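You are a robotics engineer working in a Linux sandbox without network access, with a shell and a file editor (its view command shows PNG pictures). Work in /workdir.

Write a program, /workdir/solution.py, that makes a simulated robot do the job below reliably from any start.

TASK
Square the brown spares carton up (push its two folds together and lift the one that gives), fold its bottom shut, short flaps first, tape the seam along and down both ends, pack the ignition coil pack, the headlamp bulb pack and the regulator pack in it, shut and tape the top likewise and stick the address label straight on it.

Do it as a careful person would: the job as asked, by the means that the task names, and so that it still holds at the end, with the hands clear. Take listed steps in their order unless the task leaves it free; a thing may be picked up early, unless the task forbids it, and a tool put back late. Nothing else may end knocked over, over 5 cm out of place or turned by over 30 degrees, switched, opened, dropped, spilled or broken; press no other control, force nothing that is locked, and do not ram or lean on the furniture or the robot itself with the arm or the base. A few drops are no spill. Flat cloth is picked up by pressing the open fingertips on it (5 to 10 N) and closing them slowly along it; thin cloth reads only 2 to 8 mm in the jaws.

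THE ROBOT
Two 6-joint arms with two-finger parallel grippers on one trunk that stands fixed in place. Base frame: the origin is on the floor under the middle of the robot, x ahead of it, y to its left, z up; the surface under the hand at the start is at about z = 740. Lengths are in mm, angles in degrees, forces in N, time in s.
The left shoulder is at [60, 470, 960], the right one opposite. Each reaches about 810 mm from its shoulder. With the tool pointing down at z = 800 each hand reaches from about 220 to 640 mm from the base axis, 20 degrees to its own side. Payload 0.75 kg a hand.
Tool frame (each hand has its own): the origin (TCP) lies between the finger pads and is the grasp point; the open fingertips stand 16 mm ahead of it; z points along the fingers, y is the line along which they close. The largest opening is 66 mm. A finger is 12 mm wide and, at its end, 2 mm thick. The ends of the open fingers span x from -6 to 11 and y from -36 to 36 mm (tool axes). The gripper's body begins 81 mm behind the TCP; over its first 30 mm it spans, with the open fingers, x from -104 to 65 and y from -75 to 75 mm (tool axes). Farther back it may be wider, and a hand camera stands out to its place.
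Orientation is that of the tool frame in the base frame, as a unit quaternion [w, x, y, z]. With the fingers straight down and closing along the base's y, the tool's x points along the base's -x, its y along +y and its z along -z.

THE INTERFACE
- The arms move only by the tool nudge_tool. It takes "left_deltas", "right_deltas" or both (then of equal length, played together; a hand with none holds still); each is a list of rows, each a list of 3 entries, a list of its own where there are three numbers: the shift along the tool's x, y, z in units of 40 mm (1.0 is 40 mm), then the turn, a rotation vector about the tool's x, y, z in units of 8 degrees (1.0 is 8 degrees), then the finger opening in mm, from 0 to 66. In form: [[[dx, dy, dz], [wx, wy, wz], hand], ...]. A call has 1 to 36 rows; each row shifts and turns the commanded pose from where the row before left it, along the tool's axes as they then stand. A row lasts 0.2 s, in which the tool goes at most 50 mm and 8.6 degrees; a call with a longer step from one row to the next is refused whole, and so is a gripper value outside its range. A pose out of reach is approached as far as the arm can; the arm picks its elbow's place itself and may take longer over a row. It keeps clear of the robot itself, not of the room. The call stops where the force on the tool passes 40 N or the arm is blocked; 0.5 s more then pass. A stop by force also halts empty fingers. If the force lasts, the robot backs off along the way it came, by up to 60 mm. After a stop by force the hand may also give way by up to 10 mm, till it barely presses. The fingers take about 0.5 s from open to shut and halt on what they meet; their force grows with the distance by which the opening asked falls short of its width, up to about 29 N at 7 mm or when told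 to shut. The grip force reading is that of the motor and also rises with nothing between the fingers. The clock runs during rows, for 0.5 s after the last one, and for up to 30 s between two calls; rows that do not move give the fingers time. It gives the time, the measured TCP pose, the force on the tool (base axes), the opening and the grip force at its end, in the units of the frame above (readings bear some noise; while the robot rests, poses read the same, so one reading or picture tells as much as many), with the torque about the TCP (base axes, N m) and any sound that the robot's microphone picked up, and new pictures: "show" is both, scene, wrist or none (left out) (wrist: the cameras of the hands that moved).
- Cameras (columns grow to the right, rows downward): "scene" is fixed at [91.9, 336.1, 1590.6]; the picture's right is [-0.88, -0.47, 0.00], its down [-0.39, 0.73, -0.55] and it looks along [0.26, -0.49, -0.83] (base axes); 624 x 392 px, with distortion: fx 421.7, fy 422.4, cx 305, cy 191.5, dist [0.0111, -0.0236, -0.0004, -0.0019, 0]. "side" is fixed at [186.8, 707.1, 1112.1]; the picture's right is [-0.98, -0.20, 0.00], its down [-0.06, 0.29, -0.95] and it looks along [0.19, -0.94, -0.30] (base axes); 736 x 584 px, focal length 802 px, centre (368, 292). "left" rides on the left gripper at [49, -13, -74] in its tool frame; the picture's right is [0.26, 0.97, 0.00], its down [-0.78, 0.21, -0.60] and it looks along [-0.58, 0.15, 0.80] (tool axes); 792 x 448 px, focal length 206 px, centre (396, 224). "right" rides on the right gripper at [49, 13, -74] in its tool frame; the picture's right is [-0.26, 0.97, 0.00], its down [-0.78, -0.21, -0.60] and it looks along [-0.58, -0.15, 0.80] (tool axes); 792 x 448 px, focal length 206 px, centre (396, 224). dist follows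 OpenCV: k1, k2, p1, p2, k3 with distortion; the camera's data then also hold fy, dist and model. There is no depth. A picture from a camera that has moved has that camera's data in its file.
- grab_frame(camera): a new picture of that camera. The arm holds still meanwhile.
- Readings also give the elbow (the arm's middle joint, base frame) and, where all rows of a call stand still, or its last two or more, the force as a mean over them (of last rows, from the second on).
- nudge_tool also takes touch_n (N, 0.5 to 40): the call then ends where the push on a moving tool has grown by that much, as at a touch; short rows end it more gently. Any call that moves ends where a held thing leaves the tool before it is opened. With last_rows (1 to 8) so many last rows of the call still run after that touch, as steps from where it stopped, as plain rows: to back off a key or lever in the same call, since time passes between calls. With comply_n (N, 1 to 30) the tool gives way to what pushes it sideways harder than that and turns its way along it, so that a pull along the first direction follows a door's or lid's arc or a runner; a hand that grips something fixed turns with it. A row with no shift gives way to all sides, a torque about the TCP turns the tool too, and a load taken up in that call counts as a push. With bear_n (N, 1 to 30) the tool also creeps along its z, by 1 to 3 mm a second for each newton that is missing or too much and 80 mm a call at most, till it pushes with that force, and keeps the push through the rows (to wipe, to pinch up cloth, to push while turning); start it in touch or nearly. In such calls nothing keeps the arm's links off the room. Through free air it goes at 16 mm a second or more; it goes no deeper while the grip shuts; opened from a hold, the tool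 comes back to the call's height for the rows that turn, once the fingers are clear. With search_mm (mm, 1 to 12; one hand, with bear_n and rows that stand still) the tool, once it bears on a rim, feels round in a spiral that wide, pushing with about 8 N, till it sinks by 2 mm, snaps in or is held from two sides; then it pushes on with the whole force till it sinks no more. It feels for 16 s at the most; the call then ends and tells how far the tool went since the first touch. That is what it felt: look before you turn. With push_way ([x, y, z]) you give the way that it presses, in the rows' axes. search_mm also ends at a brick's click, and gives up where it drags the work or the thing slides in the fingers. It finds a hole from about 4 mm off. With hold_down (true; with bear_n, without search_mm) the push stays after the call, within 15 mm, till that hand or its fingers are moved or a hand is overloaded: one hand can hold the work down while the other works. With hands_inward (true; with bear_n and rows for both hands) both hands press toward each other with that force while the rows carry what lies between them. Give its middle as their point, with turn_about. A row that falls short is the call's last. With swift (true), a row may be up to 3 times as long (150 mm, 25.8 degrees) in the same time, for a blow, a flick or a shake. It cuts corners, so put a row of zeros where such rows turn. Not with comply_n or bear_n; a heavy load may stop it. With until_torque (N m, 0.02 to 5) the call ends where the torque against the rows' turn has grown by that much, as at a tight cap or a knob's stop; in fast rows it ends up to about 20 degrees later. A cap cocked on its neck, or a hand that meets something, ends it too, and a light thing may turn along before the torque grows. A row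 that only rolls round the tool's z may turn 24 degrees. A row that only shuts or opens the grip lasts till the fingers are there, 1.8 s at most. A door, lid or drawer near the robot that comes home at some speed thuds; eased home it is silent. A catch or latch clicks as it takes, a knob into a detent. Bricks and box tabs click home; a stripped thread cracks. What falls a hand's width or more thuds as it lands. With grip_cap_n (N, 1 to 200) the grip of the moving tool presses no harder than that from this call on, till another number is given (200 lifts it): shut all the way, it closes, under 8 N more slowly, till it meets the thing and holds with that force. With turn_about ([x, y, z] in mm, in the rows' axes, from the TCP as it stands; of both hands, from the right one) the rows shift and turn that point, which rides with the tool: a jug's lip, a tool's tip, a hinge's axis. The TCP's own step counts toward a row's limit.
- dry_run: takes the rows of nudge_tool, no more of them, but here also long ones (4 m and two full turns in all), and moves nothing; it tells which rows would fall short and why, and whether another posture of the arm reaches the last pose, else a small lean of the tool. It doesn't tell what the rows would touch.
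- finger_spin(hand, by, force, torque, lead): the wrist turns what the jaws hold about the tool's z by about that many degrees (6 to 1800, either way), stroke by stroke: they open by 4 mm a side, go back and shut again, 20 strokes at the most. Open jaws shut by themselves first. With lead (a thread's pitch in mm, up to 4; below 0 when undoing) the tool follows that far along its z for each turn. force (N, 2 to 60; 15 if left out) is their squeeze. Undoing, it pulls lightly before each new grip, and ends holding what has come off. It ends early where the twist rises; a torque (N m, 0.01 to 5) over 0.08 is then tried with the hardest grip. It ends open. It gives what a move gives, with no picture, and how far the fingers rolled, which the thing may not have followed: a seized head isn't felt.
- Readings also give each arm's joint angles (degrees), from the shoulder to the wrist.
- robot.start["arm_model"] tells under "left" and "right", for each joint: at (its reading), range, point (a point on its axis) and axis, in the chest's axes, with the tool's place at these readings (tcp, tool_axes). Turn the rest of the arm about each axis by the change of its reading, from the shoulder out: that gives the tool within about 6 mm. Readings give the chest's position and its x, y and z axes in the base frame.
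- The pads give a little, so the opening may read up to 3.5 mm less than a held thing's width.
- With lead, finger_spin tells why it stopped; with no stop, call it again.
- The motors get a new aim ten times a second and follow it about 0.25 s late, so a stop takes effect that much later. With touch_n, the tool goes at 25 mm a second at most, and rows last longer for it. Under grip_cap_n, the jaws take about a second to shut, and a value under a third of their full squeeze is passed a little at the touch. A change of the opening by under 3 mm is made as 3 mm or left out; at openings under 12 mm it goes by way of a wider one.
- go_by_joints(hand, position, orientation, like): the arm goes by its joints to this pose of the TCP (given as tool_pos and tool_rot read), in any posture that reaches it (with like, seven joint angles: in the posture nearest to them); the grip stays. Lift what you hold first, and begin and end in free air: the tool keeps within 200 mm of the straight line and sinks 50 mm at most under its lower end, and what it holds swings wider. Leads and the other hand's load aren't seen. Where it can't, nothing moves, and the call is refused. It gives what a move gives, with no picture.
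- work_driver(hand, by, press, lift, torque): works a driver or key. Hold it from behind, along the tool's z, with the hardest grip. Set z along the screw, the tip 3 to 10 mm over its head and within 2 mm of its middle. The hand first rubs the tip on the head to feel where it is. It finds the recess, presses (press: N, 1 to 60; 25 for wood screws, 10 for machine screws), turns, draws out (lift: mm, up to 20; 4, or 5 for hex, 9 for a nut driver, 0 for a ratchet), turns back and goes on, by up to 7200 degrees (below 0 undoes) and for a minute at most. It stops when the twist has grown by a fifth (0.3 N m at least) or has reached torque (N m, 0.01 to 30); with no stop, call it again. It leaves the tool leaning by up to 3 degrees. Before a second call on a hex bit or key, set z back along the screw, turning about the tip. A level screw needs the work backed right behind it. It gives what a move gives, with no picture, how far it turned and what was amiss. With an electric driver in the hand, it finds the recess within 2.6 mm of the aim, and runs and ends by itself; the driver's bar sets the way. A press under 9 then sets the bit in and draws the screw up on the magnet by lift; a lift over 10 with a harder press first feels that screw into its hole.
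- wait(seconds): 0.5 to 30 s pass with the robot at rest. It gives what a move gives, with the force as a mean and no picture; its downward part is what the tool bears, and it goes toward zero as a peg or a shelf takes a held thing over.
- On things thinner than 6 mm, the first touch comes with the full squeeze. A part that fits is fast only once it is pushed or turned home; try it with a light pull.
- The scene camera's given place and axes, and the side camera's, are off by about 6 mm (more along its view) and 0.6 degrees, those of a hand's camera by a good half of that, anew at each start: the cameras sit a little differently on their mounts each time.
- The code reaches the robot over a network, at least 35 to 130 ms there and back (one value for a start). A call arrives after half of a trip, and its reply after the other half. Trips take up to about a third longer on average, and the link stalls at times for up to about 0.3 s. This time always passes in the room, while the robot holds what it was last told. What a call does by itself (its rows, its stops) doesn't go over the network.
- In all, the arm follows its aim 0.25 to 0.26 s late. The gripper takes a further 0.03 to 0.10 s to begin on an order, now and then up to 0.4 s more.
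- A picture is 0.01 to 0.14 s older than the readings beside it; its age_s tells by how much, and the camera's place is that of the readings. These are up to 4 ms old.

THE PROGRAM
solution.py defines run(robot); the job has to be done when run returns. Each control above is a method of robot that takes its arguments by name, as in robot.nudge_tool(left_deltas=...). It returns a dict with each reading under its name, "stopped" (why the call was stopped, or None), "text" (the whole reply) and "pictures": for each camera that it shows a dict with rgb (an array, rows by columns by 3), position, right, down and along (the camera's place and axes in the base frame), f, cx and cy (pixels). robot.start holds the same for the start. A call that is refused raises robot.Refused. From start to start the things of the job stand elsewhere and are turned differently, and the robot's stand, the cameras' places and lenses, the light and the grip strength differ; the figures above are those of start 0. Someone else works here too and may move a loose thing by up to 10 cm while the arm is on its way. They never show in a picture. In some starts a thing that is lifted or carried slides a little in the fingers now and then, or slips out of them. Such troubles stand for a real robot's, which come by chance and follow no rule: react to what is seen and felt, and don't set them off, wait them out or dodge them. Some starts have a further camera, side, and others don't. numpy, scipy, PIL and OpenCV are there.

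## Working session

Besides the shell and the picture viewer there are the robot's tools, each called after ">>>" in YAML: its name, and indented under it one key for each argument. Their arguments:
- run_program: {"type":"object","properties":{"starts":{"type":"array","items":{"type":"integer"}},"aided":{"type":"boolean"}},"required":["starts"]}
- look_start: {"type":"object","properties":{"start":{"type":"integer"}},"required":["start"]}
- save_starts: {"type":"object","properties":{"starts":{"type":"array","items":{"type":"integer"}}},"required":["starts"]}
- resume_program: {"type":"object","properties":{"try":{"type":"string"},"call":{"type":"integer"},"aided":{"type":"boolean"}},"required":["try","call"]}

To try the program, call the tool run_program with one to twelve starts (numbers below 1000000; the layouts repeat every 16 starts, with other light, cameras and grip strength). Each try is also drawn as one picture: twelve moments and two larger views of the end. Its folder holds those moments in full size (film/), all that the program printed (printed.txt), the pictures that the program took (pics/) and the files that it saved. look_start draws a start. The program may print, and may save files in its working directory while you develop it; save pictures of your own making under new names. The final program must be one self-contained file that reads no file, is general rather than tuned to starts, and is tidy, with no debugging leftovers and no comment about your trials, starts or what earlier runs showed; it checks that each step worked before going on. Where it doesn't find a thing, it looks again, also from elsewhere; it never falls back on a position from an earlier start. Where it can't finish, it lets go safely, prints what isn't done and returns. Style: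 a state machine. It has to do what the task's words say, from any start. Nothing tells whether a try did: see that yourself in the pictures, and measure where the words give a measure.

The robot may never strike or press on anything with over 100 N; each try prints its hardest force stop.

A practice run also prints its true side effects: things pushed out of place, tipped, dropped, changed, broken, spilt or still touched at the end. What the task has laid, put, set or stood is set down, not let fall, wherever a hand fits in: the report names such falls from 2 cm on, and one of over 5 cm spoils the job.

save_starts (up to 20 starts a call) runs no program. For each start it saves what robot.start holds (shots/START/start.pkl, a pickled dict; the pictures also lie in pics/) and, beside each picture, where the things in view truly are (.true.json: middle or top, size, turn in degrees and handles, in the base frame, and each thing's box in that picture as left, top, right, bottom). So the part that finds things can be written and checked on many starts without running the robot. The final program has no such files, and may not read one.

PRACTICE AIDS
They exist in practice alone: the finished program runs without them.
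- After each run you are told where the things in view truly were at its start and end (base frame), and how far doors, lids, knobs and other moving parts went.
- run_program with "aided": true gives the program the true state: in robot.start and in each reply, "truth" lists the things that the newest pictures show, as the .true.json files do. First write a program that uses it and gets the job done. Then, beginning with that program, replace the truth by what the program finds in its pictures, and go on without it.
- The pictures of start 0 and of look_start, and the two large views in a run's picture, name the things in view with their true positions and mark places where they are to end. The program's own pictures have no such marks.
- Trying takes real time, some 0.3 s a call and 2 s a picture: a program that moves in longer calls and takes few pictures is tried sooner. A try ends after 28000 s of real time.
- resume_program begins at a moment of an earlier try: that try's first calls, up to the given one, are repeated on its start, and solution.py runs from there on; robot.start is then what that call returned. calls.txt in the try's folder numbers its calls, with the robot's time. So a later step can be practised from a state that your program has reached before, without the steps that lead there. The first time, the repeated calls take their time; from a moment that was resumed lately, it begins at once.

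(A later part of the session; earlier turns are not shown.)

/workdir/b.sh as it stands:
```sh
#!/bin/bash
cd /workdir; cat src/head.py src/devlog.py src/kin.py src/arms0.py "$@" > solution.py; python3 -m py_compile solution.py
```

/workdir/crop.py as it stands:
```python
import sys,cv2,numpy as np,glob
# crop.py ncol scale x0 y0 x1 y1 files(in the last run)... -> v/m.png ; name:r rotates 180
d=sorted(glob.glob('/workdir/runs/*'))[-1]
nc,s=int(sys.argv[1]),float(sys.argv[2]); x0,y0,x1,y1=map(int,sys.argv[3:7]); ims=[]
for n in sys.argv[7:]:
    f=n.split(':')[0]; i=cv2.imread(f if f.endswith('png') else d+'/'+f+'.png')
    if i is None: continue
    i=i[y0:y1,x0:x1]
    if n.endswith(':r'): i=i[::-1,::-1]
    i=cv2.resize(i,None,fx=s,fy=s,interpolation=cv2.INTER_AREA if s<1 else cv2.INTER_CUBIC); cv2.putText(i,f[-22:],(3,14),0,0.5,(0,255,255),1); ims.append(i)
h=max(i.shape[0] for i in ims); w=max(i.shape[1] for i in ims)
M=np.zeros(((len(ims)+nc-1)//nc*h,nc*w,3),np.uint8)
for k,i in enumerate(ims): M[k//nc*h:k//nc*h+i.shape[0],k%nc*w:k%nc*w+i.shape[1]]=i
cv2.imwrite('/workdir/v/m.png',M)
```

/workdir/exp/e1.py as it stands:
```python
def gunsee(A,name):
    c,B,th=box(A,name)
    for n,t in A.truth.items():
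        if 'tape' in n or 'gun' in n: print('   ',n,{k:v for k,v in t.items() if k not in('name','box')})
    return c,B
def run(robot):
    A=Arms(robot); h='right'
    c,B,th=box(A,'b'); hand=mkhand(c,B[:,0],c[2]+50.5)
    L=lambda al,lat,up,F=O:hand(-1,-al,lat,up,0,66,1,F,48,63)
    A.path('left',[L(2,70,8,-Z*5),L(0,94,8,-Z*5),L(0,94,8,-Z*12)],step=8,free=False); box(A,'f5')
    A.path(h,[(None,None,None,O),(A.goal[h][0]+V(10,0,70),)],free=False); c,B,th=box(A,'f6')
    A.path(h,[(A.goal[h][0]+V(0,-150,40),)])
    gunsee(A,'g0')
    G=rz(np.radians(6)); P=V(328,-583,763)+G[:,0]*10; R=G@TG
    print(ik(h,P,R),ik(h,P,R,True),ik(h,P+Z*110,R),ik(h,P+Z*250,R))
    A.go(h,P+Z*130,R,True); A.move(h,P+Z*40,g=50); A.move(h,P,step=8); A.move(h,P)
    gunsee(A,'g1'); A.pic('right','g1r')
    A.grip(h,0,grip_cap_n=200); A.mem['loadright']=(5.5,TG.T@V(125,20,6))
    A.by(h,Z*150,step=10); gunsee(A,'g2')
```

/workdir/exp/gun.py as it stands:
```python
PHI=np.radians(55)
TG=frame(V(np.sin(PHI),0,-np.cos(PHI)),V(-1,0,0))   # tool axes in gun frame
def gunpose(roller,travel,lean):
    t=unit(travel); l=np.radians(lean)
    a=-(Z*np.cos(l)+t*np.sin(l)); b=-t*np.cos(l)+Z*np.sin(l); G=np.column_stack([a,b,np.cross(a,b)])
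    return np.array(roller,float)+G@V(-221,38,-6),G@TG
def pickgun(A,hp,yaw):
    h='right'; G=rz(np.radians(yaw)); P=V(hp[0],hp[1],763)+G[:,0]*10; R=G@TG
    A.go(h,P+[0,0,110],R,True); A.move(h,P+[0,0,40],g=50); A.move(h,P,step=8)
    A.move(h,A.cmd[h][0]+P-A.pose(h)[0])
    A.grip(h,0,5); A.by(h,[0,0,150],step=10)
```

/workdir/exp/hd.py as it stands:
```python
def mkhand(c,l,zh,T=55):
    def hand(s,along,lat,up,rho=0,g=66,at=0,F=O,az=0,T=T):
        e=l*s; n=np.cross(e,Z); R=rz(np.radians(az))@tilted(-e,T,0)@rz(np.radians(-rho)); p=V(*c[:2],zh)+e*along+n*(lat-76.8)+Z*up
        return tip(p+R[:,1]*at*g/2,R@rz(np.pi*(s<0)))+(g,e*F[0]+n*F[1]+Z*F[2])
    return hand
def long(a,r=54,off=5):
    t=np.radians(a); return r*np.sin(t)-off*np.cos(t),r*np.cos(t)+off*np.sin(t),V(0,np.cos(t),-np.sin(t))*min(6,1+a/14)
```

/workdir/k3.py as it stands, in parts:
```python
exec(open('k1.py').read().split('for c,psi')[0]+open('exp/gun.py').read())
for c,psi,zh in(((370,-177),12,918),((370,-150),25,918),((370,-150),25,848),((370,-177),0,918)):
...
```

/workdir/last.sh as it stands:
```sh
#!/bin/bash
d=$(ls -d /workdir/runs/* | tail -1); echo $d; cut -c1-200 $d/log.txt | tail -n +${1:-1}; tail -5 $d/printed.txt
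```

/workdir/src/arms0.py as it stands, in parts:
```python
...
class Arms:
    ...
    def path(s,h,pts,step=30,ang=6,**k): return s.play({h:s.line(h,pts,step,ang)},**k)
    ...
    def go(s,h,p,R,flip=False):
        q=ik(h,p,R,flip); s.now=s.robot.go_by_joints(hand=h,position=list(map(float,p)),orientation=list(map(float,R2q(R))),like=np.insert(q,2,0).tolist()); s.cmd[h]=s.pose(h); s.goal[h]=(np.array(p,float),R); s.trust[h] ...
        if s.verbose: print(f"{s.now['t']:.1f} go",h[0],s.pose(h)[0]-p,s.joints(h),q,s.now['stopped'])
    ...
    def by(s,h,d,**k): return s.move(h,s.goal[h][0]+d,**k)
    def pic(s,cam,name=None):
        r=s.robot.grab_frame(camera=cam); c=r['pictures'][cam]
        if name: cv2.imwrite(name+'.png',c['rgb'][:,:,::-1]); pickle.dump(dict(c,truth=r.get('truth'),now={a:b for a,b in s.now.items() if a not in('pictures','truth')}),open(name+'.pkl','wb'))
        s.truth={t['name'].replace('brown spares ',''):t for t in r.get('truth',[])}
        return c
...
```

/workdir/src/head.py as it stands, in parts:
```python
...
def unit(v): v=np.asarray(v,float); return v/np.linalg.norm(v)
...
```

>>> resume_program:
  try: "046_start0"
  call: 97
  aided: true

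```text
start 0: the program ran to its end; ended at 164 s after 22 calls; force stops 1, the hardest at 40 N; side effects: pk carton front bottom is still touched; pk gun is still touched; picture: runs/048_start0/film.png
truly, at the start (base frame, mm): brown spares carton middle [387.0, -150.0, 742.0], turned -90.0 degrees; ignition coil pack middle [332.0, 198.0, 770.0], turned -90.0 degrees; brown spares carton inside top [342.0, -150.0, 818.0], turned -90.0 degrees; headlamp bulb pack middle [287.0, 90.0, 771.0], turned -90.0 degrees; regulator pack middle [377.0, 90.0, 767.0], turned -90.0 degrees; address label middle [506.0, 120.0, 815.0], turned -90.0 degrees; small goods board middle [332.0, 130.0, 744.0], turned -90.0 degrees; label feeder middle [532.0, 120.0, 777.0], turned -90.0 degrees; brown spares carton left bottom flap middle [302.0, -115.0, 748.0], turned to 0.0 degrees (shut 90.0, open 0.0); brown spares carton front bottom flap middle [298.0, -150.0, 742.0], turned to 0.0 degrees (shut 90.0, open 0.0); brown spares carton left wall middle [387.0, -115.0, 748.0], turned to 2.0 degrees (shut 90.0, open 0.0); brown spares carton left top flap middle [472.0, -115.0, 748.0], turned to 0.0 degrees (shut 90.0, open 0.0); brown spares carton back bottom flap middle [298.0, -300.0, 751.0], turned to 0.0 degrees (shut 90.0, open 0.0); brown spares carton back wall middle [387.0, -300.0, 751.0], turned to 178.0 degrees (shut 90.0, open 0.0); brown spares carton front top flap middle [476.0, -150.0, 742.0], turned to 0.0 degrees (shut 90.0, open 0.0); brown spares carton back top flap middle [476.0, -300.0, 751.0], turned to 0.0 degrees (shut 90.0, open 0.0)
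truly, at the end (base frame, mm): brown spares carton middle [309.0, -161.0, 866.0], turned -102.0 degrees; ignition coil pack middle [332.0, 198.0, 770.0], turned -90.0 degrees; brown spares carton inside top [384.0, -176.0, 911.0], turned -102.0 degrees; headlamp bulb pack middle [287.0, 90.0, 771.0], turned -90.0 degrees; regulator pack middle [371.0, 86.0, 767.0], turned -87.0 degrees; address label middle [506.0, 120.0, 815.0], turned -90.0 degrees; brown spares carton front bottom flap middle [347.0, -169.0, 918.0], turned to 89.0 degrees (shut 90.0, open 0.0); brown spares carton right bottom flap middle [370.0, -252.0, 914.0], turned to 89.6 degrees (shut 90.0, open 0.0); brown spares carton back bottom flap middle [428.0, -192.0, 940.0], turned to 53.2 degrees (shut 90.0, open 0.0); brown spares carton left bottom flap middle [397.0, -107.0, 913.0], turned to 89.7 degrees (shut 90.0, open 0.0); red tape gun middle [402.0, -523.0, 898.0], turned 13.0 degrees; brown spares carton right wall middle [361.0, -289.0, 866.0], turned to 87.4 degrees (shut 90.0, open 0.0); brown spares carton back wall middle [458.0, -199.0, 866.0], turned to 92.6 degrees (shut 90.0, open 0.0); brown spares carton left wall middle [407.0, -70.0, 866.0], turned to 87.4 degrees (shut 90.0, open 0.0); brown spares carton front top flap middle [309.0, -161.0, 778.0], turned to -1.2 degrees (shut 90.0, open 0.0); brown spares carton right top flap middle [361.0, -289.0, 782.0], turned to -0.0 degrees (shut 90.0, open 0.0)
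truly, parts that move: brown spares carton left bottom flap turns from 90 (shut) to 0 (open) degrees: 0 at the start, 0 to 90 on the way, 89.7 at the end; brown spares carton front bottom flap turns from 90 (shut) to 0 (open) degrees: 0 at the start, 0 to 90.3 on the way, 89 at the end; brown spares carton left wall turns from 90 (shut) to 0 (open) degrees: 2 at the start, 2 to 87.4 on the way, 87.4 at the end; brown spares carton left top flap turns from 90 (shut) to 0 (open) degrees: 0 at the start, 0 to 0 on the way, 0 at the end; brown spares carton back bottom flap turns from 90 (shut) to 0 (open) degrees: 0 at the start, 0 to 90.3 on the way, 53.2 at the end; brown spares carton back wall turns from 90 (shut) to 0 (open) degrees: 178 at the start, 92.6 to 178 on the way, 92.6 at the end; brown spares carton front top flap turns from 90 (shut) to 0 (open) degrees: 0 at the start, -3.5 to 3.9 on the way, -1.2 at the end; brown spares carton back top flap turns from 90 (shut) to 0 (open) degrees: 0 at the start, -3.5 to 3.9 on the way, 1.4 at the end
```

```bash
cd /workdir; ./last.sh 1; python3 crop.py 3 1.5 170 0 500 270 f6c g1c g2c
```

```text
/workdir/runs/048_start0
resumed (np.float64(0.30000000000001137), '/workdir/runs/046_start0/states.pkl')
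BOX b [ 370.5 -176.9  866.3] l [-0.2, -0.98, -0.0] h [0.0, 0.0, -1.0] th 87.4
   TRUTH back B:90; back T:-4; front B:90; front T:4; left B:90; left T:0; right B:90
145.8 l 330 -200 935 err -22 -11 3 est 8 -9 -14 g 65.0 
BOX f5 [ 372.5 -177.5  866.3] l [-0.2, -0.98, -0.0] h [0.0, 0.0, -1.0] th 87.4
   TRUTH back B:90; back T:-2; front B:90; front T:3; left B:90; left T:0; right B:90
148.9 r 442 -219 992 err 1 2 -2 est 0 -1 1 g 65.8 
BOX f6 [ 380.5 -178.9  866.3] l [-0.2, -0.98, -0.0] h [0.0, 0.0, -1.0] th 87.4
   TRUTH back B:90; back T:4; front B:90; front T:-3; left B:90; left T:0; right B:90
150.8 r 444 -370 1029 err 2 1 -4 est 0 -1 1 g 65.8 
BOX g0 [ 380.5 -178.9  866.3] l [-0.2, -0.98, -0.0] h [0.0, 0.0, -1.0] th 87.4
   TRUTH back B:90; back T:4; front B:90; front T:-4; left B:90; left T:0; right B:90
    red tape gun {'centre': [417.0, -550.0, 769.0], 'size': [307.0, 125.0, 58.0], 'yaw': 10.0, 'tilt': 0, 'foot_top_z': [740.0, 798.0], 'handles': [[328.0, -583.0, 769.0]]}
[-48.3  34.3 154.5 130.1  60.4 171.9] [-48.3  34.3 154.5 -49.9 -60.4  -8.1] [ -48.3   -1.7  157.7  107.    44.1 -151.7] [-48.3 -30.7 144.5  63.5  48.  -91.8]
155.6 go r [ 0.1  2.2 -4.6] [-47.7  -6.8 156.9 -79.6 -42.   37.2] [-48.3  -7.7 156.9 -80.  -42.5  38. ] None
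156.8 r 340 -586 806 err 2 -4 3 est 3 0 -1 g 51.8 
158.4 r 350 -587 788 err 12 -5 25 est 8 -1 -18 g 48.8 stopped in row 5 (right hand): the force on the tool passed its limit at 40 N (the readings are from after the
159.2 r 340 -586 767 err 2 -4 4 est -2 2 0 g 48.8 
BOX g1 [ 383.7 -179.8  866.2] l [-0.2, -0.98, 0.0] h [-0.0, -0.0, -1.0] th 87.4
   TRUTH back B:53; front B:90; front T:-1; left B:90; right B:90; right T:-0
    red tape gun {'centre': [414.0, -546.0, 769.0], 'size': [307.0, 125.0, 58.0], 'yaw': 6.0, 'tilt': 0, 'foot_top_z': [740.0, 798.0], 'handles': [[323.0, -574.0, 769.0]]}
160.3 grip [(22.4, 29.0)] 
163.9 r 338 -578 917 err 0 4 4 est 9 -2 -12 g 21.6 
BOX g2 [ 383.7 -179.8  866.2] l [-0.2, -0.98, 0.0] h [-0.0, -0.0, -1.0] th 87.4
   TRUTH back B:53; front B:89; front T:-1; left B:90; right B:90; right T:-0
    red tape gun {'centre': [402.0, -523.0, 898.0], 'size': [307.0, 125.0, 58.0], 'yaw': 13.0, 'tilt': 10, 'foot_top_z': [841.0, 954.0], 'handles': [[316.0, -560.0, 913.0]]}
```

View /workdir/v/m.png

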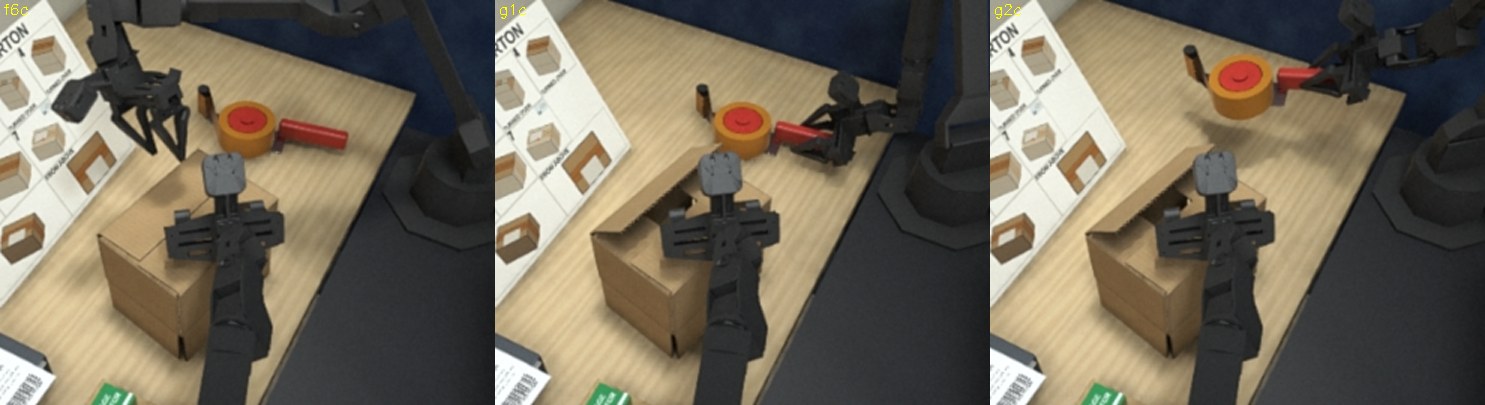

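```bash
cd /workdir
python3 - <<'E'
s=open('exp/e1.py').read()
open('exp/gun.py','a').write(s[:s.index('def run')])
open('exp/e1.py','w').write('''def run(robot):
    A=Arms(robot); h='right'
    c,B=gunsee(A,'b'); t=unit(B[:,0]*[1,1,0]); C=c+Z*52
    G=lambda al,up,lean,side=0:gunpose(C+t*al+Z*up+np.cross(Z,t)*side,t,lean)
    A.by(h,Z*130); A.go(h,*G(170,150,70),False); gunsee(A,'g1')
    A.path(h,[G(100,230,70),G(-120,230,70),G(-165,120,55),G(-165,-40,35)]); A.path(h,[G(-155,-45,32)]); gunsee(A,'g2'); A.pic('left','g2l')
''')
E
./b.sh exp/sq.py exp/tr.py exp/hd.py exp/gun.py exp/e1.py; tail -3 runs/048_start0/calls.txt
```

```text
117 163.9 s nudge_tool
118 163.9 s grab_frame
119 164.0 s grab_frame
```

>>> resume_program:
  try: "048_start0"
  call: 119
  aided: true

```text
start 0: the program crashed; ended at 165 s after 4 calls; force stops 1, the hardest at 40 N; side effects: pk carton front bottom is still touched; pk gun is still touched; picture: runs/049_start0/film.png
truly, at the start (base frame, mm): brown spares carton middle [387.0, -150.0, 742.0], turned -90.0 degrees; ignition coil pack middle [332.0, 198.0, 770.0], turned -90.0 degrees; brown spares carton inside top [342.0, -150.0, 818.0], turned -90.0 degrees; headlamp bulb pack middle [287.0, 90.0, 771.0], turned -90.0 degrees; regulator pack middle [377.0, 90.0, 767.0], turned -90.0 degrees; address label middle [506.0, 120.0, 815.0], turned -90.0 degrees; small goods board middle [332.0, 130.0, 744.0], turned -90.0 degrees; label feeder middle [532.0, 120.0, 777.0], turned -90.0 degrees; brown spares carton left bottom flap middle [302.0, -115.0, 748.0], turned to 0.0 degrees (shut 90.0, open 0.0); brown spares carton front bottom flap middle [298.0, -150.0, 742.0], turned to 0.0 degrees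 (shut 90.0, open 0.0); brown spares carton left wall middle [387.0, -115.0, 748.0], turned to 2.0 degrees (shut 90.0, open 0.0); brown spares carton left top flap middle [472.0, -115.0, 748.0], turned to 0.0 degrees (shut 90.0, open 0.0); brown spares carton back bottom flap middle [298.0, -300.0, 751.0], turned to 0.0 degrees (shut 90.0, open 0.0); brown spares carton back wall middle [387.0, -300.0, 751.0], turned to 178.0 degrees (shut 90.0, open 0.0); brown spares carton front top flap middle [476.0, -150.0, 742.0], turned to 0.0 degrees (shut 90.0, open 0.0); brown spares carton back top flap middle [476.0, -300.0, 751.0], turned to 0.0 degrees (shut 90.0, open 0.0)
truly, at the end (base frame, mm): brown spares carton middle [309.0, -161.0, 866.0], turned -102.0 degrees; ignition coil pack middle [332.0, 198.0, 770.0], turned -90.0 degrees; brown spares carton inside top [384.0, -176.0, 911.0], turned -102.0 degrees; headlamp bulb pack middle [287.0, 90.0, 771.0], turned -90.0 degrees; regulator pack middle [371.0, 86.0, 767.0], turned -87.0 degrees; address label middle [506.0, 120.0, 815.0], turned -90.0 degrees; brown spares carton front bottom flap middle [347.0, -169.0, 918.0], turned to 88.8 degrees (shut 90.0, open 0.0); brown spares carton right bottom flap middle [370.0, -252.0, 914.0], turned to 89.6 degrees (shut 90.0, open 0.0); brown spares carton back bottom flap middle [428.0, -192.0, 940.0], turned to 53.2 degrees (shut 90.0, open 0.0); brown spares carton left bottom flap middle [397.0, -107.0, 913.0], turned to 89.7 degrees (shut 90.0, open 0.0); red tape gun middle [401.0, -539.0, 1014.0], turned 10.0 degrees; brown spares carton right wall middle [361.0, -289.0, 866.0], turned to 87.4 degrees (shut 90.0, open 0.0); brown spares carton back wall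 middle [458.0, -198.0, 866.0], turned to 92.6 degrees (shut 90.0, open 0.0); brown spares carton left wall middle [407.0, -70.0, 866.0], turned to 87.4 degrees (shut 90.0, open 0.0); brown spares carton front top flap middle [308.0, -161.0, 778.0], turned to -1.2 degrees (shut 90.0, open 0.0); brown spares carton back top flap middle [457.0, -198.0, 778.0], turned to 1.3 degrees (shut 90.0, open 0.0)
truly, parts that move: brown spares carton left bottom flap turns from 90 (shut) to 0 (open) degrees: 0 at the start, 0 to 90 on the way, 89.7 at the end; brown spares carton front bottom flap turns from 90 (shut) to 0 (open) degrees: 0 at the start, 0 to 90.3 on the way, 88.8 at the end; brown spares carton left wall turns from 90 (shut) to 0 (open) degrees: 2 at the start, 2 to 87.4 on the way, 87.4 at the end; brown spares carton left top flap turns from 90 (shut) to 0 (open) degrees: 0 at the start, 0 to 0 on the way, 0 at the end; brown spares carton back bottom flap turns from 90 (shut) to 0 (open) degrees: 0 at the start, 0 to 90.3 on the way, 53.2 at the end; brown spares carton back wall turns from 90 (shut) to 0 (open) degrees: 178 at the start, 92.6 to 178 on the way, 92.6 at the end; brown spares carton front top flap turns from 90 (shut) to 0 (open) degrees: 0 at the start, -3.5 to 3.9 on the way, -1.2 at the end; brown spares carton back top flap turns from 90 (shut) to 0 (open) degrees: 0 at the start, -3.5 to 3.9 on the way, 1.3 at the end
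Traceback (most recent call last):
  File "solution.py", line 275, in run
    A.by(h,Z*130); A.go(h,*G(170,150,70),False); gunsee(A,'g1')
                   ~~~~^^^^^^^^^^^^^^^^^^^^^^^^
  File "solution.py", line 169, in go
    q=ik(h,p,R,flip); s.now=s.robot.go_by_joints(hand=h,position=list(map(float,p)),orientation=list(map(float,R2q(R))),like=np.insert(q,2,0).tolist()); s.cmd[h]=s.pose(h); s.goal[h]=(np.array(p,float),R); s.trust[h]=1.; s.way[h]=np.zeros(6); s.keep()
                            ~~~~~~~~~~~~~~~~~~~~^^^^^^^^^^^^^^^^^^^^^^^^^^^^^^^^^^^^^^^^^^^^^^^^^^^^^^^^^^^^^^^^^^^^^^^^^^^^^^^^^^^^^^^^^^^^^^^^^^^^^^^
Refused: it found no way there; nothing moved
```

```bash
cd /workdir; ./last.sh 1; python3 crop.py 2 1 0 0 736 584 g2i g2c
```

```text
/workdir/runs/049_start0
resumed (np.float64(1.1000000000000227), '/workdir/runs/048_start0/states.pkl')
BOX b [ 383.7 -179.5  866.2] l [-0.2, -0.98, 0.0] h [-0.0, 0.0, -1.0] th 87.4
   TRUTH back B:53; back T:1; front B:89; front T:-1; left B:90; right B:90
    red tape gun {'centre': [402.0, -524.0, 898.0], 'size': [307.0, 125.0, 58.0], 'yaw': 13.0, 'tilt': 10, 'foot_top_z': [841.0, 955.0], 'handles': [[316.0, -561.0, 913.0]]}
165.1 r 338 -582 1045 err 1 0 2 est 2 -1 0 g 21.6 
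           ~~~~~~~~~~~~^^
Refused: it found no way there; nothing moved[ WARN:0@0.006] global loadsave.cpp:275 findDecoder imread_('/workdir/runs/049_start0/g2i.png'): can't open/read file: check file path/integrity
[ WARN:0@0.007] global loadsave.cpp:275 findDecoder imread_('/workdir/runs/049_start0/g2c.png'): can't open/read file: check file path/integrity
Traceback (most recent call last):
  File "/workdir/crop.py", line 11, in <module>
    h=max(i.shape[0] for i in ims); w=max(i.shape[1] for i in ims)
ValueError: max() iterable argument is empty
```

View /workdir/v/m.png

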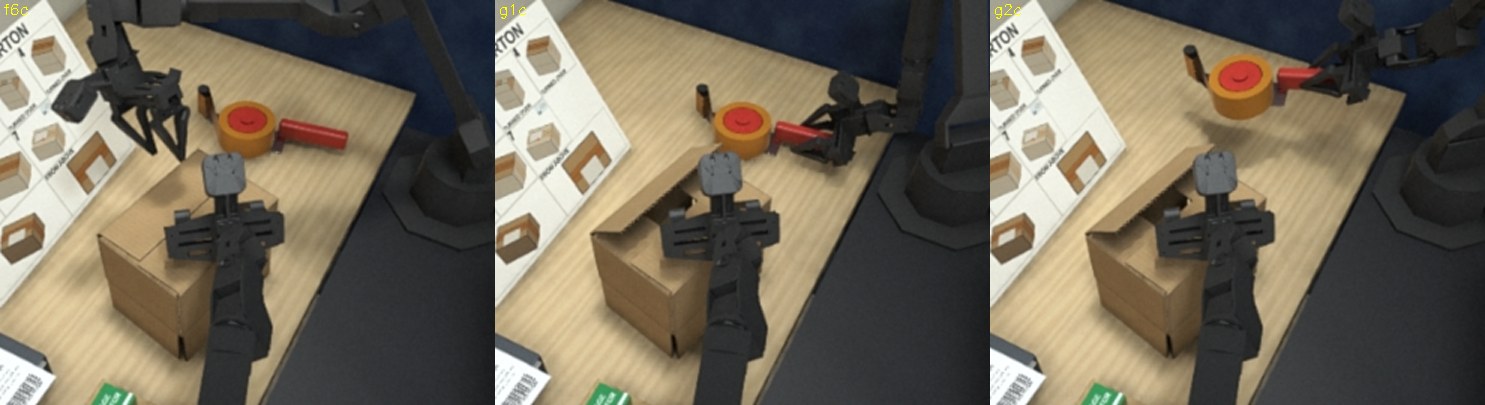

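```bash
cd /workdir && ls && ls runs | tail -5
```

```text
__pycache__
b.sh
chk.py
crop.py
dev.py
exp
fitK.py
fitf.py
fitf2.py
fitk.py
k1.py
k2.py
k3.py
last.sh
lay.py
mont.py
pics
runs
shots
solution.py
src
start0
tools_show.py
up.py
v
045_start0
046_start0
047_start0
048_start0
049_start0
```

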